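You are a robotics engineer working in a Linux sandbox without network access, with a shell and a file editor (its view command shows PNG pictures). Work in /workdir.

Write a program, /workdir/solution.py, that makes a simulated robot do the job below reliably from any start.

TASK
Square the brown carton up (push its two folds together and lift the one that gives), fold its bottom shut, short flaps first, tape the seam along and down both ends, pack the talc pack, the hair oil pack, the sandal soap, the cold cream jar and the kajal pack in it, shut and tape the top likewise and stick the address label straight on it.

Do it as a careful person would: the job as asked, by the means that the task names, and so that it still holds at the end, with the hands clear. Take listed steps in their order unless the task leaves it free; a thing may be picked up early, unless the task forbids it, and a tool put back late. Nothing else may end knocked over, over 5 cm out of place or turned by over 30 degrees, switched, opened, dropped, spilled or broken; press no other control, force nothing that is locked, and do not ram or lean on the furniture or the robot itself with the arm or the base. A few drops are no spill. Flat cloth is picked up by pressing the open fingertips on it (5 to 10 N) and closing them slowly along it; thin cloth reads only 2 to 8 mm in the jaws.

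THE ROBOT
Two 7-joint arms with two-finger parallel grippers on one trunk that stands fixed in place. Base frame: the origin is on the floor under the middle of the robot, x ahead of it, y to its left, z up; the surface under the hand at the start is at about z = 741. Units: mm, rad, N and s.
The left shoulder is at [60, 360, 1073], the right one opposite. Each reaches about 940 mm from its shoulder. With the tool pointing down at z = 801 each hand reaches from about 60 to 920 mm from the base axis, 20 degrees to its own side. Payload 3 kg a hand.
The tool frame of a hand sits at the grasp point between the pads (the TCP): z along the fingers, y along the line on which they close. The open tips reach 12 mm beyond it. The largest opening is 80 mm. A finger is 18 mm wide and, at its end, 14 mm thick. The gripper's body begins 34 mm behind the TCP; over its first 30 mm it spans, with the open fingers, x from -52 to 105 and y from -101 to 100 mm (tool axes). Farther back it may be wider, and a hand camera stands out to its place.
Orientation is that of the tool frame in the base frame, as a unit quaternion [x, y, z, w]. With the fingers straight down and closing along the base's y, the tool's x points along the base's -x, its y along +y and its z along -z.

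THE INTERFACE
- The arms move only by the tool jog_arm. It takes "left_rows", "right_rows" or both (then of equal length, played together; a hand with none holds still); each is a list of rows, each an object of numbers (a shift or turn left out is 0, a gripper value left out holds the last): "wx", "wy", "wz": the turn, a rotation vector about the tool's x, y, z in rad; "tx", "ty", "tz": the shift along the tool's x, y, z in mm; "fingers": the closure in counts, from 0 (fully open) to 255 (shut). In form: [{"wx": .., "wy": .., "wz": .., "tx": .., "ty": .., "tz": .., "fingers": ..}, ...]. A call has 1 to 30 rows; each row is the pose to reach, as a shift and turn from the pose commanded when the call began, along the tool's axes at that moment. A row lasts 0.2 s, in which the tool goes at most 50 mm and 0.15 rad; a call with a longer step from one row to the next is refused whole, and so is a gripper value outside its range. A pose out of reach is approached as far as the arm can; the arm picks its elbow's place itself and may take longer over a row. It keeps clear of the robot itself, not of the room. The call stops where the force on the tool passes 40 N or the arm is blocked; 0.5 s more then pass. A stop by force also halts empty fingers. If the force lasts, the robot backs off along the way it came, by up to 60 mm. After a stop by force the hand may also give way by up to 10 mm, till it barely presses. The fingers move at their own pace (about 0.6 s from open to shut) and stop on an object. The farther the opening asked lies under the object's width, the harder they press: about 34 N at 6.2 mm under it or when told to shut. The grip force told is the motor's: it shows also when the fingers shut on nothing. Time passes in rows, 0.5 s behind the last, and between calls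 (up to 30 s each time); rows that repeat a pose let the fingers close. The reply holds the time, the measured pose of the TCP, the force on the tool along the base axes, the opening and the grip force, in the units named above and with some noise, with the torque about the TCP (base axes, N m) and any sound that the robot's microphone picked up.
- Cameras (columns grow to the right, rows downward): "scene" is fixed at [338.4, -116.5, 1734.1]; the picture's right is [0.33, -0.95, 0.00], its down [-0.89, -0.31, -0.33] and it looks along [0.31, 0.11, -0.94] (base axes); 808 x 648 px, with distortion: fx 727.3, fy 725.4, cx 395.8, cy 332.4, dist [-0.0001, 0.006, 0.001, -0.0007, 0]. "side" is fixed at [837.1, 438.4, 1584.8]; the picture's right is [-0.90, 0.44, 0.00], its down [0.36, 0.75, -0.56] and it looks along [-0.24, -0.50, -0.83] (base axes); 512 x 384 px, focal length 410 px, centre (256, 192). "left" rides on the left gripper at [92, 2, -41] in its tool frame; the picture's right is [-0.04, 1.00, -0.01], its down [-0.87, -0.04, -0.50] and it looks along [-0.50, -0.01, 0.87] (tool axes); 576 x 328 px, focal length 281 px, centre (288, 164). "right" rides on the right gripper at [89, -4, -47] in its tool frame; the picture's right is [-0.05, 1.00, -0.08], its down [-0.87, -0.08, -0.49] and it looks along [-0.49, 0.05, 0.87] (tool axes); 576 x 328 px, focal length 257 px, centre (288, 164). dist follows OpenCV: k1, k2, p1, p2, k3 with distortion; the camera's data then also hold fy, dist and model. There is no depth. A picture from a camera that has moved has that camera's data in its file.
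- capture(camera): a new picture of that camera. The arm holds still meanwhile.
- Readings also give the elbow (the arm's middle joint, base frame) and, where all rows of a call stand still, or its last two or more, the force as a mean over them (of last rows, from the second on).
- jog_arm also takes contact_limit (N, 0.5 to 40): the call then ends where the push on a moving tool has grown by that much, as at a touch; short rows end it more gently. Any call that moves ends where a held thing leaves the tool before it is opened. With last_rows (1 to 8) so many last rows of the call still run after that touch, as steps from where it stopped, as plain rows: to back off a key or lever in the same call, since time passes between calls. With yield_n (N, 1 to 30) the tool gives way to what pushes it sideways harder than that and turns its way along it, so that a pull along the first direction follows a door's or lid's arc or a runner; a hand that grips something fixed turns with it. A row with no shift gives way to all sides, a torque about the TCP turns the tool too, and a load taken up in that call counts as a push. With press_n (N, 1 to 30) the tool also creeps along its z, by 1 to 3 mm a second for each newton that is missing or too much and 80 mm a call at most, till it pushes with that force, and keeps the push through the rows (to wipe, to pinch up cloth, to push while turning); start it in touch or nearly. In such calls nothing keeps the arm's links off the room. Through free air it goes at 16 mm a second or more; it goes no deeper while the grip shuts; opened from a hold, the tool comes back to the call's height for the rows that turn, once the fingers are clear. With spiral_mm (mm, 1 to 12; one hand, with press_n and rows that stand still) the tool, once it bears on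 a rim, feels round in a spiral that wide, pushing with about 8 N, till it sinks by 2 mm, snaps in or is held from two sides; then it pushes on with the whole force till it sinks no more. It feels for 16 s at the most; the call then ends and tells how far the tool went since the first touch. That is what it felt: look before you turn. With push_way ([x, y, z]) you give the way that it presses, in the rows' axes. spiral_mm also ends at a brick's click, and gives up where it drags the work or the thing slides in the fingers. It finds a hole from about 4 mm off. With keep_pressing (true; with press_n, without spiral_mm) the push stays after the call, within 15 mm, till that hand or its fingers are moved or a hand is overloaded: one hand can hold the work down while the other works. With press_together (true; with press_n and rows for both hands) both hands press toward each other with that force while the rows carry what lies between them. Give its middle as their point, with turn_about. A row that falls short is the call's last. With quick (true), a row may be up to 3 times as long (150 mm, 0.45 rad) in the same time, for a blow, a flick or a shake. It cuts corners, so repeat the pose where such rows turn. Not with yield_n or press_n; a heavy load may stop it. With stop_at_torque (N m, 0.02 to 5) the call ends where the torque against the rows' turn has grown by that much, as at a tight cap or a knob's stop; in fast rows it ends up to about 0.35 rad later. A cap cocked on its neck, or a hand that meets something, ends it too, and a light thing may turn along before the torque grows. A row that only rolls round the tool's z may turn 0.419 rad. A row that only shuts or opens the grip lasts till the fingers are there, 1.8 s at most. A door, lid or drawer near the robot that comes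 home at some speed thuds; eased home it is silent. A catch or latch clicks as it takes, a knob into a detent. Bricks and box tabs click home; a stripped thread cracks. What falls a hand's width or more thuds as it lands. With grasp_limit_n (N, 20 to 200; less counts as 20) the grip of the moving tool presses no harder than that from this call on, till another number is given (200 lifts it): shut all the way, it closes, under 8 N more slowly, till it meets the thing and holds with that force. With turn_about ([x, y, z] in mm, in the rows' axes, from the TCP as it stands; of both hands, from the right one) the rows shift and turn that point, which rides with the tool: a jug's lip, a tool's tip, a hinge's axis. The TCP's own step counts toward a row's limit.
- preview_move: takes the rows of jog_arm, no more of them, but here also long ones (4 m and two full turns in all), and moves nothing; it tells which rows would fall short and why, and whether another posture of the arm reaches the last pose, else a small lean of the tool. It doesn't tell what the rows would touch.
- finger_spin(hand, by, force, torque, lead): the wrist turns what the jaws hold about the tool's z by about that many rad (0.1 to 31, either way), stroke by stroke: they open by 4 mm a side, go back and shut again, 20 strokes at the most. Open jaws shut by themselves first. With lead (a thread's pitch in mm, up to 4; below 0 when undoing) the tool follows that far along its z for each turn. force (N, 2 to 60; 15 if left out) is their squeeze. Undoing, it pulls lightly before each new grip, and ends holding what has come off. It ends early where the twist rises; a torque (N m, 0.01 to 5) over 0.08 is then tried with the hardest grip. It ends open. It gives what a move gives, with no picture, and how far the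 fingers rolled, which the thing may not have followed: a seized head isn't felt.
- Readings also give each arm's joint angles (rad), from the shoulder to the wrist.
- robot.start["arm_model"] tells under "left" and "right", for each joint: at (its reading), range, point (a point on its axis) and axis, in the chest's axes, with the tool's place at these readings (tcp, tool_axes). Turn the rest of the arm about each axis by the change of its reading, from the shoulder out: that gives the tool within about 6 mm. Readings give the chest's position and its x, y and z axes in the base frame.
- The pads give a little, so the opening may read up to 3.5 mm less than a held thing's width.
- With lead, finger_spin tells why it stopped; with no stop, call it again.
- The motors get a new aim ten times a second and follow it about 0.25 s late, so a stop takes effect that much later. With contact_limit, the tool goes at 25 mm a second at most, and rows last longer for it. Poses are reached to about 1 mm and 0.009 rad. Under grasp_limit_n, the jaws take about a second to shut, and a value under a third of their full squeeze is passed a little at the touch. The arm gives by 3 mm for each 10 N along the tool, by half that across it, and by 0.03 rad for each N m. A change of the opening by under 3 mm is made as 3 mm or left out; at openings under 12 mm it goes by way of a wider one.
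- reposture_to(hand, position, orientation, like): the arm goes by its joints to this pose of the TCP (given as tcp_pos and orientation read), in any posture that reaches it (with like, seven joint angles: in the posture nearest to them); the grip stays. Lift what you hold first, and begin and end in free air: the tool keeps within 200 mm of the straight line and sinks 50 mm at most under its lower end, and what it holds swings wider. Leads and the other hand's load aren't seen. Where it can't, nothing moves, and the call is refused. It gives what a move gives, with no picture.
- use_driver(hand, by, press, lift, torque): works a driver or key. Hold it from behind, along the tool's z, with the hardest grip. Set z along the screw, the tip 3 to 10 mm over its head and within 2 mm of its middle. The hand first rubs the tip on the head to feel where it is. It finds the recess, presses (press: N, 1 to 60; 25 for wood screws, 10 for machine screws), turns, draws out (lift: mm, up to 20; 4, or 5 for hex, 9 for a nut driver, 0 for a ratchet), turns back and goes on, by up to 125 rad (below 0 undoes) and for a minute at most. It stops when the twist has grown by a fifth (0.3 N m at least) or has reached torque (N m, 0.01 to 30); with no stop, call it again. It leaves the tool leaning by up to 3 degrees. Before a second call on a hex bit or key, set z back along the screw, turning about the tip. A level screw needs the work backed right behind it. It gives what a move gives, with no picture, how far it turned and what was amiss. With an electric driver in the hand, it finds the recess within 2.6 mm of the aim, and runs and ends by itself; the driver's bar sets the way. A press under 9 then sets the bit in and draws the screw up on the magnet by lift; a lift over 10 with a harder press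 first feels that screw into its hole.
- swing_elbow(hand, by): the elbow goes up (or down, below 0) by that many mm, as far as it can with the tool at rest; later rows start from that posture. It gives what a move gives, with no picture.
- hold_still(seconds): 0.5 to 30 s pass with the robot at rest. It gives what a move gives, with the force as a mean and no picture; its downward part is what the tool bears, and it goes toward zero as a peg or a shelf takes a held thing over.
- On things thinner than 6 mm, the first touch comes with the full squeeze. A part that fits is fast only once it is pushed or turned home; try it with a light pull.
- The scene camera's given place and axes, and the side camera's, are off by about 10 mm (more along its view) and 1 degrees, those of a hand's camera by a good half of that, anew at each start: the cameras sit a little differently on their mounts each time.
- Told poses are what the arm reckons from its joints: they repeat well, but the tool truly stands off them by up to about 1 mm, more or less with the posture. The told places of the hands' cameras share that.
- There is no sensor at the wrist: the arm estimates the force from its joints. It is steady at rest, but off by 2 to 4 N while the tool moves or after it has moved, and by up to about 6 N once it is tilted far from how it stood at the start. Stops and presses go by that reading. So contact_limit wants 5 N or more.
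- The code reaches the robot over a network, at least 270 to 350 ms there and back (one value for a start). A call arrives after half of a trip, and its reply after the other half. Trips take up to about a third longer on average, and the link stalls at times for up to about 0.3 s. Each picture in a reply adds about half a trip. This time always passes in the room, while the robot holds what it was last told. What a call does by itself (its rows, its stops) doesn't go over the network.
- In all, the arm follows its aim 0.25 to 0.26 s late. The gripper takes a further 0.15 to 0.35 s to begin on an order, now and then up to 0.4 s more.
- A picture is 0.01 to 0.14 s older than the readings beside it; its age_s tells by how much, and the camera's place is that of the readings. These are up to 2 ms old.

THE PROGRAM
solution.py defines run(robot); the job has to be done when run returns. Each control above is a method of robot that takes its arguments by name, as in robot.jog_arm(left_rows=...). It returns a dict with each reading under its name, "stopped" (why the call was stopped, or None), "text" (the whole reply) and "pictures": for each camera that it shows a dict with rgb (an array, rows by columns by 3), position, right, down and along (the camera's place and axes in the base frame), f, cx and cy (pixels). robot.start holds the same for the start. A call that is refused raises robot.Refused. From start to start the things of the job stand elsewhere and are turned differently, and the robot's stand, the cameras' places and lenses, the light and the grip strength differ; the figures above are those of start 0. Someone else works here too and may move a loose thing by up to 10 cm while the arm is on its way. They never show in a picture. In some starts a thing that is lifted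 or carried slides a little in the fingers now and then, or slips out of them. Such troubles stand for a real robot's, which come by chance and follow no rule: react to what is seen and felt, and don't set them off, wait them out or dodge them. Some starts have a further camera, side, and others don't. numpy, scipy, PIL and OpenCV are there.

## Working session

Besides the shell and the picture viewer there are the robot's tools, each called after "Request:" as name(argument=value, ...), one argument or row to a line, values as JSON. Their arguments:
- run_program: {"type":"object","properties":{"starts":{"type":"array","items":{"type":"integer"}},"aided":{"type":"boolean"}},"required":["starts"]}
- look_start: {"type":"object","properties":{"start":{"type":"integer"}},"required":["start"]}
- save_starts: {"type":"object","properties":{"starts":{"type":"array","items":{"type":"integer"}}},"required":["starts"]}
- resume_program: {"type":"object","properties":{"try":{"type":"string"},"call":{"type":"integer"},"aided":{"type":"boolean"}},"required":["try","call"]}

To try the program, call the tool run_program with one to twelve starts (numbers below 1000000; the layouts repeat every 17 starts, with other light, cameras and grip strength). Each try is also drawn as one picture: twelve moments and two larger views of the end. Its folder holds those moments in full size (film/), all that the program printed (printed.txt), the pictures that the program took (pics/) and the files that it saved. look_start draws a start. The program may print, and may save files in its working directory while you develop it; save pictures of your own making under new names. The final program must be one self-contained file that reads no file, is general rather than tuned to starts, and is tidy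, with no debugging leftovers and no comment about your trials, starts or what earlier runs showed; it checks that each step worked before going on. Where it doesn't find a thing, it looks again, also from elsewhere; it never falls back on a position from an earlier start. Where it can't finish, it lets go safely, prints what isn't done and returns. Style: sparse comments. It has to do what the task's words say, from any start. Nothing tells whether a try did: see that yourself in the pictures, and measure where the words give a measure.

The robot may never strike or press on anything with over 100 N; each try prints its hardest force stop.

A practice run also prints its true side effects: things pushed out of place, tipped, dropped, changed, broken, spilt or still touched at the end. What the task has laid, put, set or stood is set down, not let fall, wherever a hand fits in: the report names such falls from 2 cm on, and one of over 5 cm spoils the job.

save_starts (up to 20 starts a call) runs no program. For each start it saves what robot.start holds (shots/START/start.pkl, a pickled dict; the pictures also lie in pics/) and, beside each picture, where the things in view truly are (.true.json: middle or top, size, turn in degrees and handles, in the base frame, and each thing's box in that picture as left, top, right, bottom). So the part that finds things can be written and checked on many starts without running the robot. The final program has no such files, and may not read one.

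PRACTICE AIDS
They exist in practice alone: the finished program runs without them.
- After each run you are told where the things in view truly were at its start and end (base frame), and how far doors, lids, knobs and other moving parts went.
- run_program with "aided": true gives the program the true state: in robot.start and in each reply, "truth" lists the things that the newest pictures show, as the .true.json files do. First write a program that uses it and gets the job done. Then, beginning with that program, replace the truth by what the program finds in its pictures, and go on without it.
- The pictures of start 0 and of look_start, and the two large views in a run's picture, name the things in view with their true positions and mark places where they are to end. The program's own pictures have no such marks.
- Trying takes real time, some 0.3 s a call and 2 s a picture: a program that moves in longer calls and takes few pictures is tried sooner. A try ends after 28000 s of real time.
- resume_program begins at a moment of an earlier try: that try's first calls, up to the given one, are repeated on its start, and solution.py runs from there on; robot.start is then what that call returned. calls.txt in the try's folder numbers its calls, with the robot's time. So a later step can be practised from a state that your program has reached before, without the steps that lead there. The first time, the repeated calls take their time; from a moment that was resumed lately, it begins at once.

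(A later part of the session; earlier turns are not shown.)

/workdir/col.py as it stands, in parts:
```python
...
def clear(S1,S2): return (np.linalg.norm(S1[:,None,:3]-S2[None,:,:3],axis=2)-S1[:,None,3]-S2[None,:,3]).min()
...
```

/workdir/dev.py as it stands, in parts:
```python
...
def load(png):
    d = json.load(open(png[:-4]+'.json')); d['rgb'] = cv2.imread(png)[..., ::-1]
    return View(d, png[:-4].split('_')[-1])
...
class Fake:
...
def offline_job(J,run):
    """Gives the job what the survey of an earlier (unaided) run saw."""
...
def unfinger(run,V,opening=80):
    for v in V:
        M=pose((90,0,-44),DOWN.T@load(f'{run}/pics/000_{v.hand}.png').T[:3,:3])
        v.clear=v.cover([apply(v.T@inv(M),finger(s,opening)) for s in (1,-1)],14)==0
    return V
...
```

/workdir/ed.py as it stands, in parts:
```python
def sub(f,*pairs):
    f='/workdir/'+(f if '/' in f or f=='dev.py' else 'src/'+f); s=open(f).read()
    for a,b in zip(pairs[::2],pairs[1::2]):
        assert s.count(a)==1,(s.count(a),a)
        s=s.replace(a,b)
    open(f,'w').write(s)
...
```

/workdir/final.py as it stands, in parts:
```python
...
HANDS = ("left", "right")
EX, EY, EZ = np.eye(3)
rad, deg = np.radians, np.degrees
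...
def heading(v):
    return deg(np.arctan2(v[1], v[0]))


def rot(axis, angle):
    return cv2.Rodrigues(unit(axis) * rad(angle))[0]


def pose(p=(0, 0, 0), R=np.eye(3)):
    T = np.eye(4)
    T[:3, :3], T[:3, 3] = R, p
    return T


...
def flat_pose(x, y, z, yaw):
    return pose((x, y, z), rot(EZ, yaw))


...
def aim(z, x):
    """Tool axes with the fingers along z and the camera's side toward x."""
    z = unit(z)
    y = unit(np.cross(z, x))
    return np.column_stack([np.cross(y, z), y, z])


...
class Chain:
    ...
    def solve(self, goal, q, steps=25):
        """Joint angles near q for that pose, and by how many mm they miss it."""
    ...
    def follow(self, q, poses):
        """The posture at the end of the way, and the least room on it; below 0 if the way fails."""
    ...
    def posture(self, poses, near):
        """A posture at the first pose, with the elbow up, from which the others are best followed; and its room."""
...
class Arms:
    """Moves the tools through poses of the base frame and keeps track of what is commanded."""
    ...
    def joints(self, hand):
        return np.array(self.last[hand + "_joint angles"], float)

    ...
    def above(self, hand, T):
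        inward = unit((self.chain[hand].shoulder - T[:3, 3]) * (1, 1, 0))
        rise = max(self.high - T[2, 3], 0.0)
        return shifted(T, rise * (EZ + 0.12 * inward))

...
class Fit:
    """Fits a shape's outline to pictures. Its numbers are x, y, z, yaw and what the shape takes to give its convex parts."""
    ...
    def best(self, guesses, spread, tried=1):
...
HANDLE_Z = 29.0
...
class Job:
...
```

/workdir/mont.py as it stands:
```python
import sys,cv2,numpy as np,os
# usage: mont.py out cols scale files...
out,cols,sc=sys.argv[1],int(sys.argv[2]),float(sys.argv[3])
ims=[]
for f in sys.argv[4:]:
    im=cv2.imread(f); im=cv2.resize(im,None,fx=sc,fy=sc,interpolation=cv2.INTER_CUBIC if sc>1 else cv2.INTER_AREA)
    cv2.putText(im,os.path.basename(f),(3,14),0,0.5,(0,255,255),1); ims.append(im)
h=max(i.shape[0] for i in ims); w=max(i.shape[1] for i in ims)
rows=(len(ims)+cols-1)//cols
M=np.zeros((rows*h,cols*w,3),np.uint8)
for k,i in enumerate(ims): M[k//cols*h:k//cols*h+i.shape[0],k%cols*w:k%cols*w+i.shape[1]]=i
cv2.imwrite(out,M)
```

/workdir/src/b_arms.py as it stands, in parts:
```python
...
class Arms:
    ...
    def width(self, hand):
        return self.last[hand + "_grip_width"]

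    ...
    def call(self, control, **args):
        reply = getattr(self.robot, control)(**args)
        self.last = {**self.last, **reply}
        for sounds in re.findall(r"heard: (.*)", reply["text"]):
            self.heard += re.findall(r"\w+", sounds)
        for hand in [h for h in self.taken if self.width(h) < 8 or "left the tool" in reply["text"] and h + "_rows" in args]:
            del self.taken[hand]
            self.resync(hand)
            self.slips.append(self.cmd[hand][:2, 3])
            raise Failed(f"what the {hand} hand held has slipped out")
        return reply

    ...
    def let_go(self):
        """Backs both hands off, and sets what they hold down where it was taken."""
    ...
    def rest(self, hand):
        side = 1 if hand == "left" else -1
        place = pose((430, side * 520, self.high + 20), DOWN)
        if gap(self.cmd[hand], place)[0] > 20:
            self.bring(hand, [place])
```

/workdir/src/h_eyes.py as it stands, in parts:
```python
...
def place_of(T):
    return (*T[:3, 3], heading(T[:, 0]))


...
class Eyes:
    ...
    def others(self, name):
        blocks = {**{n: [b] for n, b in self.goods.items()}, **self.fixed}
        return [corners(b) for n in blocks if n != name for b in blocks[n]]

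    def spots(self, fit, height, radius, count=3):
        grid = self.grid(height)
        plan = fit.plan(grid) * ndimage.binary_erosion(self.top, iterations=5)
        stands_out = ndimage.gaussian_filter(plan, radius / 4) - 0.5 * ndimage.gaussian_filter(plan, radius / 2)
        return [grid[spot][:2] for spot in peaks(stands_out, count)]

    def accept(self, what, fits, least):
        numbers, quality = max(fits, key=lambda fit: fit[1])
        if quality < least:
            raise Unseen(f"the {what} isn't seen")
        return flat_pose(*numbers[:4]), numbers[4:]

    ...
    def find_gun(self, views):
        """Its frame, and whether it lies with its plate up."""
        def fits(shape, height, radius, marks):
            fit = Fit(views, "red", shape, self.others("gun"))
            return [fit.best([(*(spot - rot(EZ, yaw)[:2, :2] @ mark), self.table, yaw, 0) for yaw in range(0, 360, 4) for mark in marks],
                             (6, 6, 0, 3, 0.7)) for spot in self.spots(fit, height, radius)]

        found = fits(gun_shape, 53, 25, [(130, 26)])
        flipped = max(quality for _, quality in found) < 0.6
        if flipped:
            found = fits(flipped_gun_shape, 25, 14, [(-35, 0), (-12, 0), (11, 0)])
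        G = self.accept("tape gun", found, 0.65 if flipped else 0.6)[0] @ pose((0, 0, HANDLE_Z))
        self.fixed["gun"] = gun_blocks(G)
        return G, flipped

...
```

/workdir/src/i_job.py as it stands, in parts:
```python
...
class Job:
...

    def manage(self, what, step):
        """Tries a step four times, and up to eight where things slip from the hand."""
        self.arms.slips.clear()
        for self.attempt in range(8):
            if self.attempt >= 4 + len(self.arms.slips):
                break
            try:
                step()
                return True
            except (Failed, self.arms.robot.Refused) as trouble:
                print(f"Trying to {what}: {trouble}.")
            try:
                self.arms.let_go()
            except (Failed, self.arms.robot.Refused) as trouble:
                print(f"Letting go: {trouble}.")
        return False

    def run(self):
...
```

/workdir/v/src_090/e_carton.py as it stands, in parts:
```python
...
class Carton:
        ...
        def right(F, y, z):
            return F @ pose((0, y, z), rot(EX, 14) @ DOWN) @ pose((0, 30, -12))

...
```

```bash
cd /workdir && ls exp; ls -d runs/10[4-9]*; cat exp/retry_gun.py; ls runs/109*/pics | head -40; cat ed.py
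```

```text
cal.py
cls.py
colstat.py
ends.py
flaps_ok.py
flipv.py
full.py
g521.py
g533.py
gunq.py
gunq2.py
gunreach.py
gunway.py
inside.py
kaj.py
layouts.py
likes.py
p12.py
packopt.py
plans.py
plansim.py
plansim2.py
quals.py
retr.py
retry_gun.py
seq.py
showc.py
sq512.py
surveys.py
t1.py
t2.py
t3.py
t4.py
t511.py
tape_o.py
v309.py
runs/104_start402
runs/104_start403
runs/104_start405
runs/104_start406
runs/104_start407
runs/104_start413
runs/104_start414
runs/104_start416
runs/104_start417
runs/105_start414
runs/106_start414
runs/107_start414
runs/108_start414
runs/109_start407
import sys; sys.path.insert(0,'/workdir')
from dev import *
S,STEP,LAID=407,17,0
def prep(J,robot):
    offline_job(J,f'/workdir/runs/104_start{S}'); C=J.carton; C.K=J.turned(51); C.top=INVERTED if STEP==5 else UPRIGHT; C.flaps=np.array([50,87,50,87.])
    J.eyes.fixed['carton']=carton_blocks(C.K); J.gun.laid=LAID; tape=J.tape
    if STEP>5: J.eyes.goods.clear()
    def again(): J.attempt+=1; tape()
    J.tape=again; A=J.arms; go=A.go; ret=J.gun.retrieve
    def film(w,**k):
        go(w,**k)
        if 'right' in A.taken: A.call('capture',camera='scene'); t=robot.T.get('red tape gun'); print('  ',A.cmd['right'][:3,3],A.force('right'),A.last['right_ft_torque'],A.last['right_grip_force'],t and (t['centre'],t['handles']))
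    def r(f):
        A.go=film
        try: ret(f)
        finally: A.go=go
    J.gun.retrieve=r; J.park_gun(); p=J.gun.park
    J.gun.park=flat_pose(680,-720,p[2,3],60); ret(True); J.gun.park=p; J.gun.G,f=J.eyes.gun(J.gun.G); print(f); J.gun.drag(f)
def run(robot): quiet_run(robot,38,prep=prep,first=STEP,last=STEP)
605_right.json
605_right.png
613_right.json
613_right.png
622_scene.json
622_scene.png
627_scene.json
627_scene.png
629_scene.json
629_scene.png
635_right.json
635_right.png
647_right.json
647_right.png
665_right.json
665_right.png
672_right.json
672_right.png
679_scene.json
679_scene.png
683_scene.json
683_scene.png
685_scene.json
685_scene.png
692_right.json
692_right.png
694_left.json
694_left.png
696_right.json
696_right.png
698_right.json
698_right.png
710_right.json
710_right.png
722_right.json
722_right.png
725_left.json
725_left.png
727_right.json
727_right.png
def sub(f,*pairs):
    f='/workdir/'+(f if '/' in f or f=='dev.py' else 'src/'+f); s=open(f).read()
    for a,b in zip(pairs[::2],pairs[1::2]):
        assert s.count(a)==1,(s.count(a),a)
        s=s.replace(a,b)
    open(f,'w').write(s)
def between(f,a,b,new):
    f='/workdir/src/'+f; s=open(f).read(); assert s.count(a)==1,(s.count(a),a)
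    i=s.index(a); j=s.index(b,i) if b else len(s); open(f,'w').write(s[:i]+new+s[j:])
```

```bash
cd /workdir && cat runs/119_start532/printed.txt; head -5 runs/119_start532/calls.txt; grep -n -i "stop\|left the" runs/119_start532/calls.txt | head -20
```

```text
Trying to pack the cold cream jar: a move was stopped: stopped (right hand): the held thing left the tool; the commanded pose is now the measured one.
Letting go: what the right hand held has slipped out.
Trying to pack the cold cream jar: a move was stopped: stopped in row 8 (right hand): the force on the tool passed its limit at 56 N (the readings are from after the stop) (hand on the other arm); the commanded pose is now the measured one.
The parcel is packed, taped and labelled.
1 3.3 s jog_arm
2 4.5 s jog_arm
3 9.0 s reposture_to
4 10.1 s jog_arm
5 10.4 s capture
```

```bash
cd /workdir && python3 - <<'EOF'
from ed import *
sub('src/h_eyes.py','''            fit = Fit(views, "red", shape, self.others("gun"))
            return [fit.best([(*(spot - rot(EZ, yaw)[:2, :2] @ mark), self.table, yaw, 0) for yaw in range(0, 360, 4) for mark in marks],
                             (6, 6, 0, 3, 0.7)) for spot in self.spots(fit, height, radius)]

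        found = fits(gun_shape, 53, 25, [(130, 26)])
        flipped = max(quality for _, quality in found) < 0.6
        if flipped:
            found = fits(flipped_gun_shape, 25, 14, [(-35, 0), (-12, 0), (11, 0)])
        G = self.accept("tape gun", found, 0.65 if flipped else 0.6)[0] @ pose((0, 0, HANDLE_Z))
''','''            fit = Fit(views, "red", shape, self.others("gun"))
            found = [fit.best([(*(spot - rot(EZ, yaw)[:2, :2] @ mark), self.table, yaw, 0) for yaw in range(0, 360, 4) for mark in marks],
                              (6, 6, 0, 3, 0.7)) for spot in self.spots(fit, height, radius)]
            return found, max(fit.covered(numbers) for numbers, _ in found)

        roll_up, covered = fits(gun_shape, 53, 25, [(130, 26)])
        plate_up, rival = fits(flipped_gun_shape, 25, 14, [(-35, 0), (-12, 0), (11, 0)])
        flipped = rival > covered
        print(f"   gun {covered:.0f} q{max(q for _, q in roll_up):.2f} / {rival:.0f} q{max(q for _, q in plate_up):.2f}")  # DEBUG
        G = self.accept("tape gun", *((plate_up, 0.65) if flipped else (roll_up, 0.45)))[0] @ pose((0, 0, HANDLE_Z))
''')
EOF
cat > exp/gunq3.py <<'EOF'
import sys; sys.path.insert(0,'/workdir')
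from dev import *
base,run=sys.argv[1:3]
J=Job(Fake(0)); offline_job(J,'/workdir/runs/'+base); E=J.eyes; E.goods.clear(); E.fixed.pop('carton')
for f in sorted(glob.glob(f'/workdir/runs/{run}/pics/*right.png'))[int(sys.argv[3]):int(sys.argv[4])]:
    v=unfinger('/workdir/runs/'+base,[load(f)])[0]; v.T=v.T@E.offset['right']; v.log=v.log-E.tone['right']; print(f[-13:],end=''); t=time.time()
    try: G,fl=E.find_gun([v]); print('      ->',np.array(place_of(G))[[0,1,3]],fl,round(time.time()-t,1))
    except Unseen: print('      -> unseen')
EOF
python3 exp/gunq3.py 104_start407 109_start407 0 99; python3 exp/gunq3.py 104_start414 108_start414 0 99;  python3 exp/gunq3.py 104_start414 105_start414 0 6
```

```text
605_right.png   gun 1175 q0.91 / 412 q0.89
      -> [ 895.8 -422.  -172.2] False 0.5
613_right.png   gun 2009 q0.94 / 554 q0.61
      -> [ 758.2 -605.6 -171.8] False 0.5
635_right.png   gun 1570 q0.95 / 602 q0.92
      -> [ 665.4 -690.3    6. ] False 0.5
647_right.png   gun 1667 q0.95 / 641 q0.92
      -> [ 651.  -690.4    5.4] False 0.5
665_right.png   gun -85 q0.42 / 783 q0.91
      -> [ 685.1 -710.4   60.6] True 0.5
672_right.png   gun -75 q0.48 / 818 q0.89
      -> [ 674.4 -672.8   61.1] True 0.5
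692_right.png   gun 1624 q0.95 / 620 q0.92
      -> [ 654.6 -689.3    5.1] False 0.5
696_right.png   gun 0 q0.00 / -63 q0.01
      -> unseen
698_right.png   gun 1628 q0.95 / 624 q0.92
      -> [ 654.3 -689.8    5.1] False 0.5
710_right.png   gun 1759 q0.94 / 683 q0.92
      -> [ 633.8 -609.6   -4.1] False 0.4
722_right.png   gun 1637 q0.95 / 626 q0.92
      -> [ 651.5 -690.8    5.4] False 0.5
727_right.png   gun 0 q0.00 / -64 q0.00
      -> unseen
729_right.png   gun 1649 q0.94 / 633 q0.92
      -> [ 651.7 -690.9    5.5] False 0.5
802_right.png   gun -47 q0.00 / -44 q0.00
      -> unseen
257_right.png   gun 57 q0.22 / 1042 q0.78
      -> [ 612.6 -438.3   -2.2] True 0.4
266_right.png   gun 0 q0.22 / 598 q0.89
      -> [ 638.3 -607.5   -4.8] True 0.5
288_right.png   gun 1233 q0.96 / 324 q0.68
      -> [ 658.4 -689.7    5.5] False 0.4
292_right.png   gun -14 q0.15 / -7 q0.10
      -> unseen
306_right.png   gun -11 q0.17 / -7 q0.11
      -> unseen
308_right.png   gun 1233 q0.96 / 335 q0.68
      -> [ 658.7 -689.7    5.5] False 0.4
373_right.png   gun -12 q0.12 / -9 q0.18
      -> unseen
```

```bash
cd /workdir && ls runs/119_start532/pics/*.png | sed 's/.*\///' | tr '\n' ' '; awk '{print $1,$2,$4}' runs/119_start532/calls.txt | sed -n '380,560p' | tr '\n' ';' | sed 's/jog_arm/j/g; s/reposture_to/REPO/g; s/capture/CAP/g'
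```

```text
000_left.png 000_right.png 000_scene.png 000_side.png 006_left.png 010_left.png 014_left.png 016_left.png 019_left.png 024_right.png 026_right.png 030_right.png 034_right.png 036_right.png 039_right.png 043_right.png 058_right.png 061_right.png 070_right.png 079_right.png 081_right.png 108_left.png 111_right.png 128_left.png 131_right.png 164_left.png 167_right.png 179_left.png 182_right.png 185_right.png 268_left.png 271_right.png 284_left.png 287_right.png 306_left.png 309_right.png 322_left.png 325_right.png 337_left.png 340_right.png 350_left.png 354_right.png 358_left.png 363_left.png 368_left.png 385_right.png 395_right.png 406_left.png 423_right.png 432_right.png 450_right.png 459_right.png 473_left.png 490_right.png 505_left.png 507_right.png 512_right.png 516_right.png 518_right.png 522_right.png 531_right.png 544_left.png 547_left.png 549_left.png 553_left.png 558_left.png 566_right.png 575_right.png 583_right.png 595_right.png 604_left.png 608_right.png 640_left.png 643_right.png 653_left.png 656_right.png 658_right.png 736_left.png 739_right.png 751_left.png 755_right.png 758_left.png 766_right.png 780_right.png 800_right.png 812_right.png 380 857.8 j;381 859.7 j;382 860.0 CAP;383 861.9 j;384 866.1 j;385 867.5 j;386 869.2 j;387 871.8 j;388 873.0 j;389 875.1 REPO;390 878.3 j;391 880.7 j;392 885.2 j;393 888.6 j;394 890.8 j;395 893.5 j;396 894.9 j;397 897.8 j;398 899.4 j;399 899.8 CAP;400 901.4 j;401 904.0 j;402 906.3 j;403 907.9 j;404 911.3 j;405 916.4 j;406 918.2 j;407 918.5 CAP;408 920.4 j;409 924.6 j;410 926.4 j;411 928.0 j;412 930.7 j;413 932.6 j;414 935.1 REPO;415 937.6 REPO;416 938.6 j;417 942.7 REPO;418 944.1 j;419 945.9 j;420 946.2 CAP;421 948.1 j;422 950.7 j;423 952.9 j;424 954.6 j;425 956.2 j;426 957.2 j;427 959.0 j;428 960.5 j;429 962.2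 j;430 964.1 j;431 968.8 REPO;432 969.8 j;433 974.0 REPO;434 975.0 j;435 976.7 j;436 977.1 CAP;437 979.0 j;438 981.7 j;439 984.8 j;440 986.5 j;441 989.9 j;442 991.9 REPO;443 992.9 j;444 995.1 j;445 996.6 j;446 999.4 j;447 1000.4 j;448 1005.1 REPO;449 1006.1 j;450 1010.3 j;451 1010.6 CAP;452 1014.2 j;453 1014.5 CAP;454 1019.1 j;455 1023.7 j;456 1025.3 j;457 1025.6 CAP;458 1027.6 j;459 1035.0 REPO;460 1036.2 j;461 1036.6 CAP;462 1039.4 j;463 1039.7 CAP;464 1044.7 REPO;465 1046.7 j;466 1048.3 j;467 1048.6 CAP;468 1050.3 j;469 1052.9 j;470 1056.1 j;471 1057.8 j;472 1061.2 j;473 1064.9 REPO;474 1065.9 j;475 1067.5 j;476 1067.9 CAP;477 1069.8 j;478 1074.0 j;479 1075.9 j;480 1077.5 j;481 1080.2 j;482 1082.0 j;483 1085.5 REPO;484 1086.5 j;485 1089.7 REPO;486 1093.1 j;487 1094.7 j;488 1095.1 CAP;489 1096.9 j;490 1099.3 j;491 1099.6 CAP;492 1102.4 j;493 1102.8 CAP;494 1107.7 REPO;495 1110.7 j;496 1112.3 j;497 1112.7 CAP;498 1114.7 j;499 1119.1 j;500 1123.2 j;501 1125.2 j;502 1125.5 CAP;503 1127.4 j;504 1131.2 REPO;505 1132.3 j;506 1136.5 REPO;507 1137.9 j;508 1139.9 j;509 1140.2 CAP;510 1142.0 j;511 1144.6 j;512 1147.3 j;513 1148.9 j;514 1152.6 j;515 1156.0 REPO;516 1157.1 j;517 1158.7 j;518 1159.0 CAP;519 1160.9 j;520 1165.1 j;521 1167.0 j;522 1168.7 j;523 1171.3 j;524 1172.5 j;525 1176.0 j;526 1176.3 CAP;527 1178.6 REPO;528 1179.6 j;529 1182.3 j;530 1183.9 j;531 1185.8 j;532 1189.6 j;533 1193.4 j;534 1194.8 j;535 1197.2 j;536 1199.8 j;537 1200.1 CAP;538 1202.4 j;539 1205.8 j;540 1207.4 j;541 1209.3 j;542 1213.1 j;543 1217.0 j;544 1218.5 j;545 1222.3 j;546 1222.7 CAP;547 1224.6 j;548 1229.7 REPO;549 1231.1 j;550 1231.4 CAP;551 1234.4 REPO;552 1235.4 j;553 1238.1 REPO;554 1239.1 j;555 1241.1 j;556 1247.9 j;557 1250.0 j;558 1257.3 j;559 1260.4 j;560 1262.6 j;
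```

```bash
cd /workdir && sed -n 1,130p src/e_carton.py; for n in 490_right 505_left 507_right 512_right 516_right 518_right 522_right 531_right 544_left 547_left; do python3 -c "
import json,numpy as np; d=json.load(open('runs/119_start532/pics/$n.json')); print('$n',np.round(d['position']),np.round(d['along'],2))"; done; python3 mont.py v/a.png 3 0.7 runs/119_start532/pics/{490_right,505_left,507_right,512_right,516_right,522_right,531_right,544_left,547_left}.png
```

```text
# ---------------------------------------------------------------- the carton
# A carton's frame lies on the table under its middle, y along its length. Lying, its opening faces along x.

END, SIDE, FLAP = 114.0, 79.0, 76.0
UPRIGHT, INVERTED = 100.0, 174.0
FLAT, SQUARED = 4.0, 55.0
ACROSS = flat_pose(0, 0, 0, -90)


def fences(K, half, z, tilt, roll=0.0, x=0.0):
    """Both hands with their open fingertips against two opposite walls; tilt is from level, for each or both."""
    return {h: K @ pose((x, 0, z), rot(EY, roll)) @ pose((0, s * half, 0), rot(EX, s * t) @ aim(-s * EY, EZ))
            @ pose((-7, 0, -12)) for (h, s), t in zip(SIDES, np.broadcast_to(tilt, 2))}


def fold_pushers(F, left, right, lean):
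    """Both hands with a fingertip's edge at (y, z) in the flat carton's frame."""
    return {"left": F @ pose((0, *left), rot(EX, -lean) @ aim(-EZ, EY)) @ pose((9, 0, -12)),
            "right": F @ pose((0, *right), rot(EX, 14) @ DOWN) @ pose((0, 30, -12))}


def beside_folds(F, z):
    return fold_pushers(F, (196, z), (-196, z + 2), 11)


def flap_axes(outward, angle):
    """Along a flap from its crease, and out of its outer face; 0 is upright, 90 shut."""
    return EZ * cos(angle) - outward * sin(angle), outward * cos(angle) + EZ * sin(angle)


def tip_reach(R, normal):
    return 9 * abs(normal @ R[:, 0]) + 7 * abs(normal @ R[:, 1])


def carton_blocks(K):
    """What the carton takes up with its top flaps spread."""
    flaps = [Block(K @ flat_pose(0, 0, 0, yaw) @ pose((half, 0, UPRIGHT), rot(EY, 38)), (14, 2 * width + 8, FLAP + 4))
             for yaw, half, width in ((0, SIDE, END), (90, END, SIDE), (180, SIDE, END), (270, END, SIDE))]
    return flaps + [Block(K, (2 * SIDE + 8, 2 * END + 8, UPRIGHT + 60))]


class Carton:
    def __init__(self, arms, eyes):
        self.arms, self.eyes = arms, eyes
        self.K, self.top, self.flaps = None, INVERTED, np.zeros(4)
        self.floor = None

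    def drag(self, goal):
        arms = self.arms
        for attempt in range(7):
            F = self.K = self.eyes.flat(self.K)
            off = inv(goal) @ F
            if np.linalg.norm(off[:2, 3]) < 12 + 2 * attempt and abs(heading(off[:, 0])) < 4 + attempt:
                return
            hold = pose((-20, 0, 25), DOWN)
            arms.bring("right", [F @ hold, goal @ hold], 80)
            arms.go({"right": shifted(F @ hold, 12 * EZ)}, step=30)
            arms.move({"right": shifted(F @ hold, -10 * EZ)}, step=3, contact_limit=5)
            arms.move({"right": [arms.cmd["right"]] * 7 + [goal @ inv(F) @ arms.cmd["right"]]}, step=8, turn=0.03, press_n=10)
            self.K = goal
        raise Failed("the flat carton doesn't slide to where both hands reach it")

    def views(self, hands, camera):
        """From the hands' own sides, with their cameras above or below, and their wrists not far past the table's end."""
        distance = np.clip(self.K[1, 3] - self.eyes.rim[:, 0, 1].min() - 190, 90, 190)
        likes = {hand: rot(EZ, 8) @ aim((0, -s, -1), camera) for hand, s in SIDES}
        return [self.eyes.look(hand, apply(self.K, (0, 0, 0.8 * self.top)), distance, likes[hand]) for hand in hands]

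    def see_lying(self):
        self.K, (angle,) = self.eyes.carton(self.views(HANDS, EZ), self.K, lying_shape, [[a] for a in range(4, 80, 12)], [12])
        return angle

    def see(self, hands=HANDS, camera=EZ):
        self.locate(self.views(hands, camera))

    def locate(self, views, hidden=()):
        self.K, measures = self.eyes.carton(views, self.K, standing_shape, [(self.top, 0, *self.flaps)], (0, 1.5, 12, 12, 12, 12), hidden)
        self.flaps = measures[2:]
        self.eyes.fixed["carton"] = carton_blocks(self.K)

    def feel_table(self):
        arms, F, floor = self.arms, self.K, {}
        arms.bring_both([beside_folds(F, 24), fold_pushers(F, (106, 6), (-115, 146), 25)], 60)
        arms.grip("left", 48)
        arms.go(beside_folds(F, 11), step=5)
        for hand in HANDS:
            if not arms.move({hand: beside_folds(F, -8)[hand]}, step=1, contact_limit=6):
                raise Failed("the table isn't felt beside the carton")
            floor[hand] = arms.cmd[hand][2, 3] - beside_folds(F, 0)[hand][2, 3]
            arms.go({hand: shifted(arms.cmd[hand], 2 * EZ)})
        self.floor = floor

    def square(self, goal, start):
        """Pushes the folds together, lifts the right one and leans the walls past square, so that they stay up."""
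        arms, F = self.arms, self.K @ pose((0, 75 * cos(start) - 75, 0))

        def pushers(F, left, right, lean=11):
            return fold_pushers(F, np.add(left, (0, self.floor["left"])), np.add(right, (0, self.floor["right"])), lean)

        def rising(a, radius=None):
            s = np.interp(a, (max(start, 33), 72), (0, 1))
            radius = radius or np.interp(a, (35, 50, 100, 120), (142, 146, 146, 150))
            left = np.interp(a, (35, 50, 68), (177, 182, 186)), np.interp(a, (13, 33, 72), (0, 4, 6.5))
            return pushers(blend(F, goal, s), left, (-35 - radius * cos(a), level * (1 - s) + s + radius * sin(a)), 11 + 14 * s)

        def meeting(out, up=0):
            return pushers(F, (186 + out, 3 + up), (-35 - 150 * cos(start) - out, 5 + 150 * sin(start) + up))

        def squeeze():
            return (arms.force("left") - arms.force("right")) @ F[:3, 1] / 2

        level = 3.0
        if start > FLAT:
            arms.bring_both([meeting(14, 25), rising(90)], 60)
            arms.grip("left", 48)
            arms.go([meeting(14), meeting(-3)] + [rising(a) for a in range(10, 36, 5) if a > start + 3], step=3)
            if start < 30 and squeeze() < 6:
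                raise Failed("the finger has missed the carton's fold")
        else:
            self.feel_table()
            # The right finger has to bear on the upper layer alone: lower, the carton lifts as a plate; higher, it slips.
            for _ in range(4):
                arms.go([{h: shifted(T, 17 * s * F[:3, 1]) for (h, s), T in zip(SIDES, rising(2).values())}, rising(2)], step=2.5)
                pushed = squeeze()
                stiff = pushed > 6 and (arms.move([rising(a) for a in (4, 8, 13, 19, 25, 30, 35)], step=3) or squeeze() > pushed + 7)
                print("   squeeze", level, pushed, squeeze())  # DEBUG
                if not stiff and squeeze() > 6:
                    break
490_right [537. 377. 952.] [-0.19 -0.23 -0.95]
505_left [ 579.   64. 1090.] [ 0.13 -0.82 -0.55]
507_right [ 702. -537. 1097.] [-0.06  0.81 -0.58]
512_right [537. 376. 952.] [-0.19 -0.23 -0.95]
516_right [ 246.  280. 1127.] [ 0.55 -0.18 -0.82]
518_right [ 308.  163. 1112.] [ 0.6   0.38 -0.7 ]
522_right [597. 244. 953.] [-0.29 -0.05 -0.96]
531_right [ 730. -241. 1041.] [-0.3   0.04 -0.95]
544_left [620. 331. 919.] [-0.09 -0.61 -0.79]
547_left [ 419.  385. 1123.] [ 0.49 -0.41 -0.77]
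```

View /workdir/v/a.png

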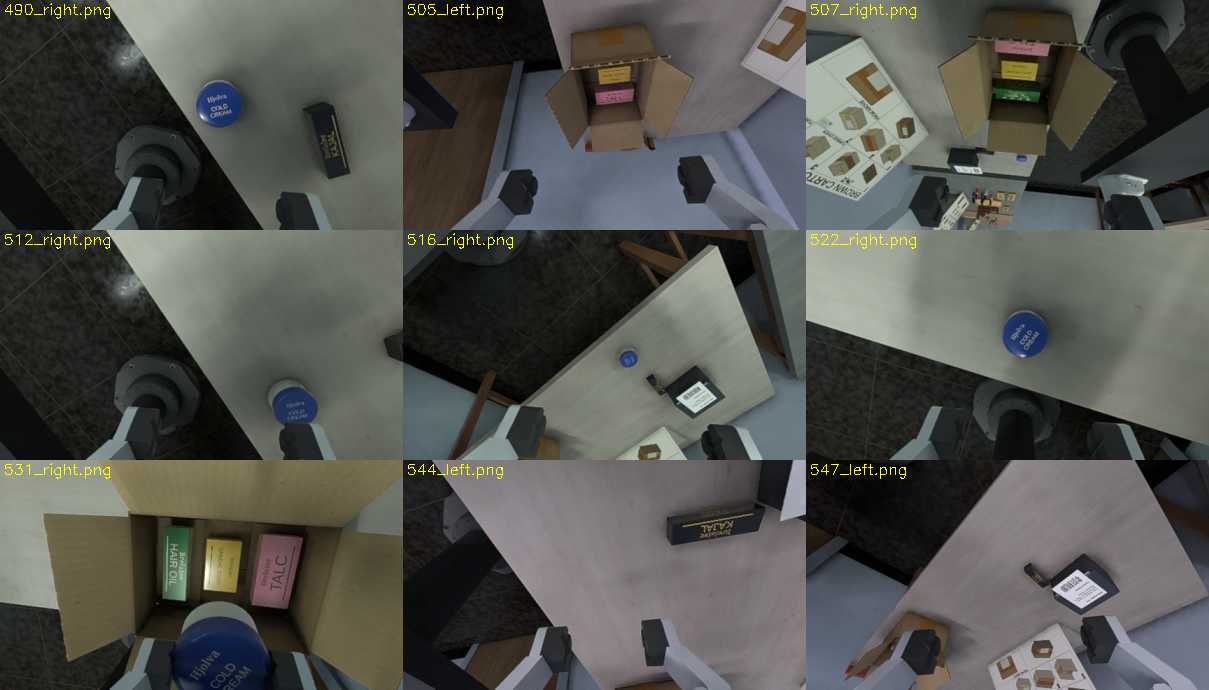

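```bash
cd /workdir && python3 - <<'EOF'
from ed import *
sub('src/b_arms.py','''        for hand in [h for h in self.taken if self.width(h) < 8 or "left the tool" in reply["text"] and h + "_rows" in args]:
''','''        moved = [h for h in HANDS if h + "_rows" in args or h == args.get("hand")]
        for hand in [h for h in self.taken if self.width(h) < 8 or h in moved and "left the tool" in reply["text"]]:
''')
sub('src/i_job.py','''    def manage(self, what, step):''','''    def recover(self):
        for _ in range(3):
            try:
                return self.arms.let_go()
            except (Failed, self.arms.robot.Refused) as trouble:
                print(f"Letting go: {trouble}.")

    def manage(self, what, step):''','''            try:
                self.arms.let_go()
            except (Failed, self.arms.robot.Refused) as trouble:
                print(f"Letting go: {trouble}.")
        return False''','''            self.recover()
        return False''')
sub('src/e_carton.py','''        distance = np.clip(self.K[1, 3] - self.eyes.rim''','''        if self.arms.cmd["right"][1, 3] > self.K[1, 3] + 200:
            self.arms.rest("right")
        distance = np.clip(self.K[1, 3] - self.eyes.rim''')
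EOF
cat src/a_kin.py; sed -n 130,290p src/e_carton.py; cat runs/119_start523/printed.txt runs/119_start524/printed.txt runs/119_start530/printed.txt runs/119_start531/printed.txt
```

```text
class Chain:
    """One arm's joints, to foresee what it can reach."""

    def __init__(self, model, chest):
        self.zero = np.array(model["at"])
        self.low, self.high = np.array(model["range"]).T
        self.points = apply(chest, model["point"])
        self.axes = np.array([chest[:3, :3] @ unit(a) for a in model["axis"]])
        self.skew = np.array([np.cross(np.eye(3), a) for a in self.axes])
        self.skew2 = self.skew @ self.skew
        self.tool = chest @ pose(model["tcp"], Rotation.from_matrix(np.array(model["tool_axes"]).T).as_matrix())
        self.shoulder = self.points[0]
        self.low[3] = max(self.low[3], 0.55)
        self.wary = np.array([0.1, 0.1, 0.1, 0, 0.1, 0.1, 0.2])

    def forward(self, q):
        d = (q - self.zero)[:, None, None]
        turns = np.eye(3) + np.sin(d) * self.skew + (1 - np.cos(d)) * self.skew2
        R, p = np.eye(3), np.zeros(3)
        points, axes = np.empty((7, 3)), np.empty((7, 3))
        for i in range(7):
            points[i], axes[i] = R @ self.points[i] + p, R @ self.axes[i]
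            R = R @ turns[i]
            p = points[i] - R @ self.points[i]
        return pose(p, R) @ self.tool, points, axes

    def wrist(self, T):
        back = T[:3, 3] - 207 * T[:3, 2]
        toward = self.shoulder - back
        return back + 88 * unit(toward - toward @ T[:3, 2] * T[:3, 2])

    def span(self, T):
        """From the shoulder to the wrist; the stretched arm has 720."""
        return np.linalg.norm(self.wrist(T) - self.shoulder)

    def solve(self, goal, q, steps=25):
        """Joint angles near q for that pose, and by how many mm they miss it."""
        q = q.copy()
        for k in range(steps + 1):
            T, points, axes = self.forward(q)
            error = np.r_[(goal[:3, 3] - T[:3, 3]) / 300, cv2.Rodrigues(goal[:3, :3] @ T[:3, :3].T)[0][:, 0]]
            miss = 300 * np.linalg.norm(error)
            if k == steps or (miss < 0.5 and k >= 2):
                return q, miss
            J = np.vstack([np.cross(axes, T[:3, 3] - points).T / 300, axes.T])
            ease = 0.3 * (np.maximum(self.low + 0.5 - q, 0) - np.maximum(q - self.high + 0.5, 0)) * (k < steps - 8)
            for _ in range(2):
                back = J.T @ np.linalg.inv(J @ J.T + 0.002 * np.eye(6))
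                dq = back @ error + ease - back @ (J @ ease)
                ended = ((q <= self.low) & (dq < 0)) | ((q >= self.high) & (dq > 0))
                if not ended.any():
                    break
                J[:, ended] = 0
            q = np.clip(q + dq / max(1.0, np.abs(dq).max() / 0.3), self.low, self.high)

    def follow(self, q, poses):
        """The posture at the end of the way, and the least room on it; below 0 if the way fails."""
        room, here = 9.0, self.forward(q)[0]
        for goal in poses:
            d, a = gap(here, goal)
            n = int(max(d / 80, a / 0.3)) + 1
            for i in range(n):
                q, miss = self.solve(blend(here, goal, (i + 1) / n), q)
                if miss > 1.5:
                    return q, -miss
                elbow = self.forward(q)[1][3] - self.shoulder
                room = min(room, max(0, (np.minimum(q - self.low, self.high - q) - self.wary).min()), (elbow[2] + 90) / 300,
                           0.15 + abs(q[5]) / 2)
            here = goal
        return q, room

    def posture(self, poses, near):
        """A posture at the first pose, with the elbow up, from which the others are best followed; and its room."""
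        toward = rad(heading(poses[0][:3, 3] - 200 * poses[0][:3, 2] - self.shoulder))
        side = np.sign(self.shoulder[1])
        seeds = [near] + [np.array([toward + side * swing, 0.5, -side * swing, 1.7, q5, 0.9, q7])
                          for swing in (0.0, 0.7) for q5 in (-1.3, 0.0, 1.3) for q7 in (-2.4, 0.8)]
        best = (-np.inf, near, -9.0)
        for seed in seeds:
            q, miss = self.solve(poses[0], seed, 50)
            if miss < 1.0:
                room = self.follow(q, poses)[1]
                score = min(room, 0.5) - 0.02 * np.abs(q - near).sum()
                if score > best[0]:
                    best = (score, q, room)
        return best[1:]
                print("   squeeze", level, pushed, squeeze())  # DEBUG
                if not stiff and squeeze() > 6:
                    break
                arms.go([rising(2), beside_folds(F, self.floor["left"] + 12)], step=4)
                level += 1.1 if stiff else -1.3
            else:
                raise Failed("neither fold of the carton gives")
        arms.go([rising(a) for a in range(40, 91, 5) if a > start + 3], step=6)
        arms.go({"left": [fold_pushers(goal, tip, tip, 25)["left"] for tip in ((215, 50), (380, 290))]})
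        arms.go({"right": [rising(a)["right"] for a in range(95, 131, 5)]}, step=8)
        arms.go({"right": [rising(a, 150)["right"] for a in range(125, 84, -5)]}, step=8)
        arms.go({"right": [rising(72, 152)["right"], rising(68, 200)["right"]]}, step=8)
        self.K = goal @ pose((0, 52, 0))

    def stand(self, goal):
        """Rolls the lying carton onto its top flaps."""
        arms, K = self.arms, self.K
        lying = lambda half, z: fences(K, half, z, 12, -45, -4)
        standing = lambda half, z: fences(goal, half, z, 12, 45, 26)
        arms.bring_both([lying(END + 30, 200), lying(END, 105), standing(END, 128)], 64)
        arms.go(lying(END + 25, 105), step=30)
        arms.go(lying(END - 4, 105), step=4)
        arms.go(lying(END - 4, 180), step=10)
        arms.go([fences(blend(K, goal, s), END - 4, 180, 12, 90 * s - 45, 30 * s - 4) for s in np.linspace(0, 1, 19)], turn=0.03)
        arms.go([standing(END - 4, 140), standing(END - 4, 128)], step=6)
        arms.go([standing(END + 8, 128), fences(goal, END + 35, 150, 20, 45)], step=6)
        self.K = goal

    def shut(self):
        """At each end one finger folds and holds the short flap while the other, closing, draws a long flap over it."""
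        arms, K = self.arms, self.K @ pose((0, 0, self.top - 2))

        def hands(short, side, x, long=None, r=50, out=0, up=0):
            # The first push is a little off centre, against the way in which the untaped walls tend to fold.
            poses, offset = {}, np.interp(short, (42, 77), (9, 0)) * (self.top == INVERTED)
            for h, s in SIDES:
                roll, span = 18, 94
                for _ in range(4):
                    R = rot(EY, -side * roll) @ rot(EX, s * 22) @ aim(-s * EY, EZ)
                    along, face = flap_axes(s * EY, short)
                    tip = (side * x - offset * (s > 0), s * (END - 2 + out), up - 4 + max(roll - 35, 0) / 10) \
                        + np.interp(short, (-40, 0, 7, 42, 80), (50, 50, 46, 44, 26)) * along + face * (2 + tip_reach(R, face) - np.clip(short / 5, 0, 4))
                    if long is not None:
                        along, face = flap_axes(side * EX, long)
                        v = (side * (SIDE - 2), tip[1], 0) + r * along + face * (2 + tip_reach(R, face)) - tip
                        roll, span = deg(np.arctan2(v[2], side * v[0])), min(94, np.linalg.norm(v))
                poses[h] = K @ pose(tip + R[:, 1] * np.sign(R[0, 1]) * side * span / 2, R) @ pose((0, 0, -12))
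            return poses, span - 14

        def through(steps, **options):
            arms.go([p for p, _ in steps], opening=[o for _, o in steps], **options)

        first, second, start = (6, 3, 69, 50), (-10, 18, 99, 54), -42 if min(self.flaps[1::2]) < -12 else -7
        arms.bring_both([hands(start, -1, 6, out=35)[0], hands(105, -1, 6, 60)[0], hands(105, 1, 6, 60)[0]], 80)
        through([hands(f, -1, 6) for f in range(start, 106, 7)], step=6)
        for k, (side, (x, g0, g1, r)) in enumerate(((-1, first), (1, first), (1, second), (-1, second))):
            if k % 2:
                through([hands(80, side, x + 14, out=45, up=10), hands(80, side, x + 14, up=10)], step=8)
            if k:
                through([hands(80, side, x, up=10), hands(105, side, x)], step=6)
            through([hands(105, side, x, g, r) for g in (*range(g0, g1, 3), *range(g1, g1 - 56, -4))], step=2.5)
            through([hands(80, side, x, g1 - 58, r, out=out, up=10) for out in ((0,) if k == 1 else (0, 45))], step=10)
        straddle = lambda y, z: fences(K, y, z, 22)
        arms.go([straddle(140, 105), straddle(68, 105)], opening=80, step=15)
        angles = (30, 45, 60, 75, 90)
        arms.go([straddle(68, 60 * cos(g) + 17) for g in angles], opening=[min(80, 158 - 120 * sin(g)) for g in angles], step=5)
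        arms.go([straddle(68, 95), straddle(END + 30, 95)], step=12)
        self.flaps = np.array([48, 88, 48, 88])

    def slide(self, goal):
        """Slides the shut carton by two opposite corners, each between the fingers of a hand; this also centres it."""
        arms, K = self.arms, self.K

        def hands(K, out, up=0):
            yaw = 0.45 * heading(K[:, 0]) - 11 - heading(K[:, 0])
            corner = pose((SIDE - 25 * cos(yaw), END + 25 * sin(yaw), self.top - 22 + up), rot(EZ, yaw)) @ pose((0, out + 2.5, 0))
            return {h: K @ flat_pose(0, 0, 0, 90 - 90 * s) @ corner @ pose(R=rot(EX, 42 - 6 * s) @ aim(-EY, EZ))
                    @ pose((-7, 0, -12)) for h, s in SIDES}

        arms.bring_both([hands(K, 50, 30), hands(K, 0), hands(goal, 0), hands(goal, 28, 40)], 50)
        arms.go(hands(K, 25), step=10)
        arms.go(hands(K, 0), step=3)
        arms.go([hands(blend(K, goal, s), 0) for s in np.linspace(0, 1, 25)], step=8)
        arms.go([hands(goal, 10), hands(goal, 28, 40)], step=6)
        self.K = goal

    def turn_over(self, goal):
        """Takes the carton by its long walls, which face the hands, and sets it on its taped bottom."""
        arms, start, end = self.arms, self.K @ ACROSS, goal @ ACROSS

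        def hands(K, half, z, roll):
            tilt = 10 * cos(roll)
            edge = 7 * np.sign(tilt)
            return {h: K @ pose((0, 0, z), rot(EY, roll)) @ pose((0, s * half, edge), rot(EX, s * tilt) @ aim(-s * EY, EZ))
                    @ pose((-edge, 0, -12)) for h, s in SIDES}

        low, held = 102, SIDE - 5
        turning = [hands(blend(end, start, -roll / 180), held, 205, roll) for roll in range(-180, 1, 5)]
        arms.bring_both([hands(start, SIDE + 25, 200, -180)] + turning[::6] + [hands(end, held, INVERTED - low, 0)], 80)
        arms.go(hands(start, SIDE + 22, low, -180), step=25)
        arms.go(hands(start, held, low, -180), step=4)
        arms.go(turning, step=12, turn=0.045)
        arms.go(hands(end, held, INVERTED - low + 12, 0), step=12)
        arms.go(hands(end, held, INVERTED - low + 1, 0), step=3)
        arms.go(hands(end, SIDE + 8, INVERTED - low + 1, 0), step=3)
        arms.go(hands(end, SIDE + 60, 220, 0), step=30)
        self.K, self.top, self.flaps = goal, UPRIGHT, np.zeros(4)

    def haul(self, goal):
        """Slides the open carton by the short flap at its -y end."""
        arms, back = self.arms, pose((0, 0, -45))
        hold = pose((0, 2 - END, UPRIGHT - 6), rot(EX, -self.flaps[3])) @ pose((0, 0, FLAP - 16), aim(-EZ, EX))
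        way = [blend(self.K, goal, s) @ hold for s in np.linspace(0, 1, 20)]
        arms.bring("right", [way[0] @ back] + way, 36)
        arms.go({"right": [way[0] @ back, way[0]]}, step=20)
        arms.grip("right", 0, grasp_limit_n=20)
        arms.go({"right": way}, step=10, turn=0.06)
        arms.grip("right", 36)
        arms.go({"right": way[-1] @ back}, step=20)
        self.K = goal

    def spread(self, short, bend=76):
        """Hooks the two flaps that face the hands from inside and bends them outward."""
        arms = self.arms
        K, half, tilts = (self.K, END, (72, 78)) if short else (self.K @ ACROSS, SIDE, (64, 72))

        def hands(angle, up=0):
            poses = {}
            for (h, s), tilt in zip(SIDES, tilts):
                R = rot(EX, s * tilt) @ aim(-s * EY, -EZ)
                along, face = flap_axes(s * EY, angle)
                behind = 20 * max(sin(90 - tilt + angle), 0)
                tip = (0, s * (half - 2), UPRIGHT - 6 + up) + 56 * along - face * (2 + tip_reach(R, face) + behind)
                poses[h] = K @ pose(tip, R) @ pose((0, 0, -12))
            return poses

        arms.bring_both([hands(10, 60), hands(10), hands(-bend)], 80)
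        arms.go(hands(10), step=15)
        arms.go([hands(-f) for f in (*np.linspace(-5, bend, 14), *np.linspace(bend - 6, 12, 7))], step=7)
        arms.go(hands(-12, 80), step=20)
        self.flaps[int(short)::2] = -35

    def unspread(self, side, goal, bend):
        """Pinches a spread long flap and bends it back upright; the carton follows to goal."""
        arms = self.arms

        def hold(K, angle, out=0):
            return K @ pose((side * (SIDE - 2 + out), 0, UPRIGHT - 2), rot(EY, -side * angle)) @ pose((0, 0, 59 - out / 4), aim(-EZ, -EY))

        way = [hold(goal, angle) for angle in np.linspace(0, bend, 8)]
        arms.bring("right", [hold(self.K, 0, 36)] + way, 80)
        arms.go({"right": hold(self.K, 0, 36)}, step=20)
        arms.grip("right", 24, grasp_limit_n=200)
        arms.go({"right": hold(self.K, 0)}, step=8, opening=0)
        arms.go({"right": way}, step=8, turn=0.06)
        arms.go({"right": way[::-1]}, step=8, turn=0.1)
        arms.grip("right", 40)
        self.K, self.flaps[1 - side] = goal, 0
Trying to square the carton up: a move was stopped: stopped in row 9 (right hand): the force on the tool changed by as much as was asked; the commanded pose now lies on the row's line, as far along as the tool got.
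Trying to tape the top: the left hand can't reach [ 613. -246.  848.].
The parcel is packed, taped and labelled.
Trying to square the carton up: the goods can't be moved off the place for the carton.
The parcel is packed, taped and labelled.
Trying to tape the top: the tape doesn't come off the gun.
The parcel is packed, taped and labelled.
Trying to pack the talc pack: the right hand has missed its hold.
The parcel is packed, taped and labelled.
```

```bash
cd /workdir && cat > exp/astr.py <<'EOF'
import sys; sys.path.insert(0,'/workdir')
from dev import *
A=Arms(Fake(0)); C=A.chain['left']; rng=np.random.default_rng(1); out=[]
for i in range(60):
    tb=rng.uniform(729,751); A.high=tb+315; y=rng.choice([-280,-280,-250,-200])
    K=flat_pose(650+rng.uniform(-8,8),y+rng.uniform(-4,4),tb+rng.choice([100,174]),52+rng.uniform(-3,3))
    astride = K @ pose((0, 60, 0), rot(EX, 48) @ aim(-EY, -EZ)) @ pose((-9, 0, -12))
    beside = K @ pose((64, 22, 0), rot(EZ, -90) @ rot(EX, 48) @ aim(-EY, -EZ) @ rot(EX, -20)) @ pose((-9, 14, -12))
    way=[A.above('left',astride),astride,beside]
    toward = rad(heading(way[0][:3, 3] - 200 * way[0][:3, 2] - C.shoulder)); rs=[]
    for seed in [np.array([toward + swing, 0.5, -swing, 1.7, q5, 0.9, q7]) for swing in (0.0, 0.7) for q5 in (-1.3, 0.0, 1.3) for q7 in (-2.4, 0.8)]:
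        q,m=C.solve(way[0],seed,50)
        rs.append(f'{C.follow(q,way)[1]:.2f}' if m<1 else '-')
    q,r=C.posture(way,A.joints('left')); qe=C.follow(q,way)[0]
    out.append((r,np.array(place_of(K)).round(),q,qe,' '.join(rs)))
for o in sorted(out,key=lambda o:o[0])[::4]: print(f'{o[0]:.2f}',*o[1:])
print(C.low,C.high)
EOF
python3 exp/astr.py
```

```text
0.14 [ 645. -283.  831.   52.] [ 1.2  0.5 -0.4  1.7  0.   0.2  0.2] [ 0.2  1.5  1.1  0.9 -0.5  0.8 -1.5] 0.07 0.03 0.08 -30.53 - - 0.13 0.07 0.14 0.05 0.15 -
0.14 [ 652. -278.  835.   55.] [ 1.2  0.5 -0.4  1.7 -0.1  0.2  0.3] [ 0.1  1.5  1.1  1.  -0.5  0.7 -1.4] 0.08 0.04 0.08 -29.11 - - 0.14 0.08 0.14 0.07 0.17 -
0.15 [ 643. -282.  837.   51.] [ 1.1  0.5 -0.3  1.7  0.   0.2  0.2] [ 0.1  1.5  1.1  1.  -0.5  0.8 -1.5] 0.07 0.04 0.09 0.00 - - 0.14 0.08 0.15 0.07 0.16 -
0.15 [ 654. -282.  844.   54.] [ 1.1  0.5 -0.3  1.7 -0.1  0.3  0.3] [ 0.1  1.5  1.1  0.9 -0.5  0.7 -1.5] 0.08 0.04 0.09 0.00 - - 0.15 0.09 0.15 0.08 0.15 -
0.15 [ 652. -278.  840.   53.] [ 1.1  0.5 -0.3  1.7  0.   0.2  0.2] [ 0.1  1.5  1.1  1.  -0.5  0.8 -1.5] 0.08 0.04 0.09 0.00 - - 0.15 0.09 0.15 0.07 0.16 -
0.15 [ 650. -276.  846.   55.] [ 1.1  0.5 -0.3  1.7 -0.1  0.2  0.4] [ 0.1  1.5  1.2  1.  -0.6  0.7 -1.4] 0.09 0.06 0.09 0.00 - - 0.15 0.10 0.15 0.09 0.16 -
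0.16 [ 652. -201.  846.   51.] [ 1.   0.4 -0.3  1.9  0.1  0.1  0.1] [-0.1  1.4  1.2  1.3 -0.6  0.7 -1.5] 0.10 0.09 0.11 0.00 - - 0.16 0.13 0.16 0.11 0.16 0.18
0.16 [ 644. -198.  835.   53.] [ 1.2  0.4 -0.4  2.   0.1  0.1  0.1] [-0.2  1.5  1.2  1.3 -0.6  0.7 -1.4] 0.09 0.08 0.10 0.00 - - 0.15 0.10 0.16 0.09 0.15 0.16
0.16 [ 643. -196.  833.   53.] [ 1.2  0.4 -0.4  2.   0.1  0.1  0.1] [-0.2  1.5  1.2  1.3 -0.6  0.7 -1.4] 0.09 -13.12 0.10 0.00 - - 0.15 0.09 0.16 0.08 0.15 0.17
0.16 [ 645. -201.  904.   51.] [ 0.6  0.4  0.1  1.9 -0.5  0.1  0.5] [-0.2  1.4  1.3  1.3 -0.7  0.8 -1.4] 0.15 0.16 0.15 0.00 - - 0.15 0.15 0.15 0.16 0.16 0.16
0.16 [ 657. -248.  920.   52.] [ 0.6  0.5  0.2  1.7 -0.5  0.3  0.6] [-0.   1.4  1.3  1.1 -0.6  0.8 -1.4] 0.16 0.16 0.15 0.00 - - 0.16 0.15 0.16 0.16 0.16 0.18
0.17 [ 644. -196.  914.   51.] [ 0.6  0.4  0.1  1.9 -0.5  0.2  0.5] [-0.2  1.4  1.3  1.3 -0.7  0.8 -1.4] 0.16 0.16 0.16 0.00 - - 0.15 0.16 0.16 0.16 0.16 0.16
0.17 [ 645. -198.  918.   50.] [ 0.6  0.3  0.2  1.9 -0.4  0.2  0.4] [-0.2  1.4  1.3  1.3 -0.7  0.8 -1.4] 0.17 0.16 0.16 0.17 - - 0.15 0.16 0.15 0.16 0.15 0.16
0.18 [ 656. -277.  905.   52.] [ 0.7  0.6  0.2  1.6 -0.6  0.3  0.6] [ 0.1  1.5  1.2  0.9 -0.6  0.9 -1.4] 0.17 0.12 0.16 0.00 - - 0.15 0.16 0.15 0.18 0.16 -
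0.18 [ 657. -277.  904.   54.] [ 0.7  0.6  0.1  1.6 -0.6  0.3  0.7] [ 0.1  1.4  1.2  1.  -0.6  0.8 -1.4] 0.17 0.13 0.16 0.00 - - 0.15 0.17 0.15 0.18 0.18 -
[-2.9 -1.7 -2.9  0.6 -2.9 -0.6 -3.6] [2.9 1.7 2.9 3.  2.9 3.1 2.1]
```

Request:
save_starts(
  starts=[523],
)

```text
shots/523: start.pkl, pics/000_scene.true.json, pics/000_right.true.json, pics/000_left.true.json, pics/000_side.true.json
```

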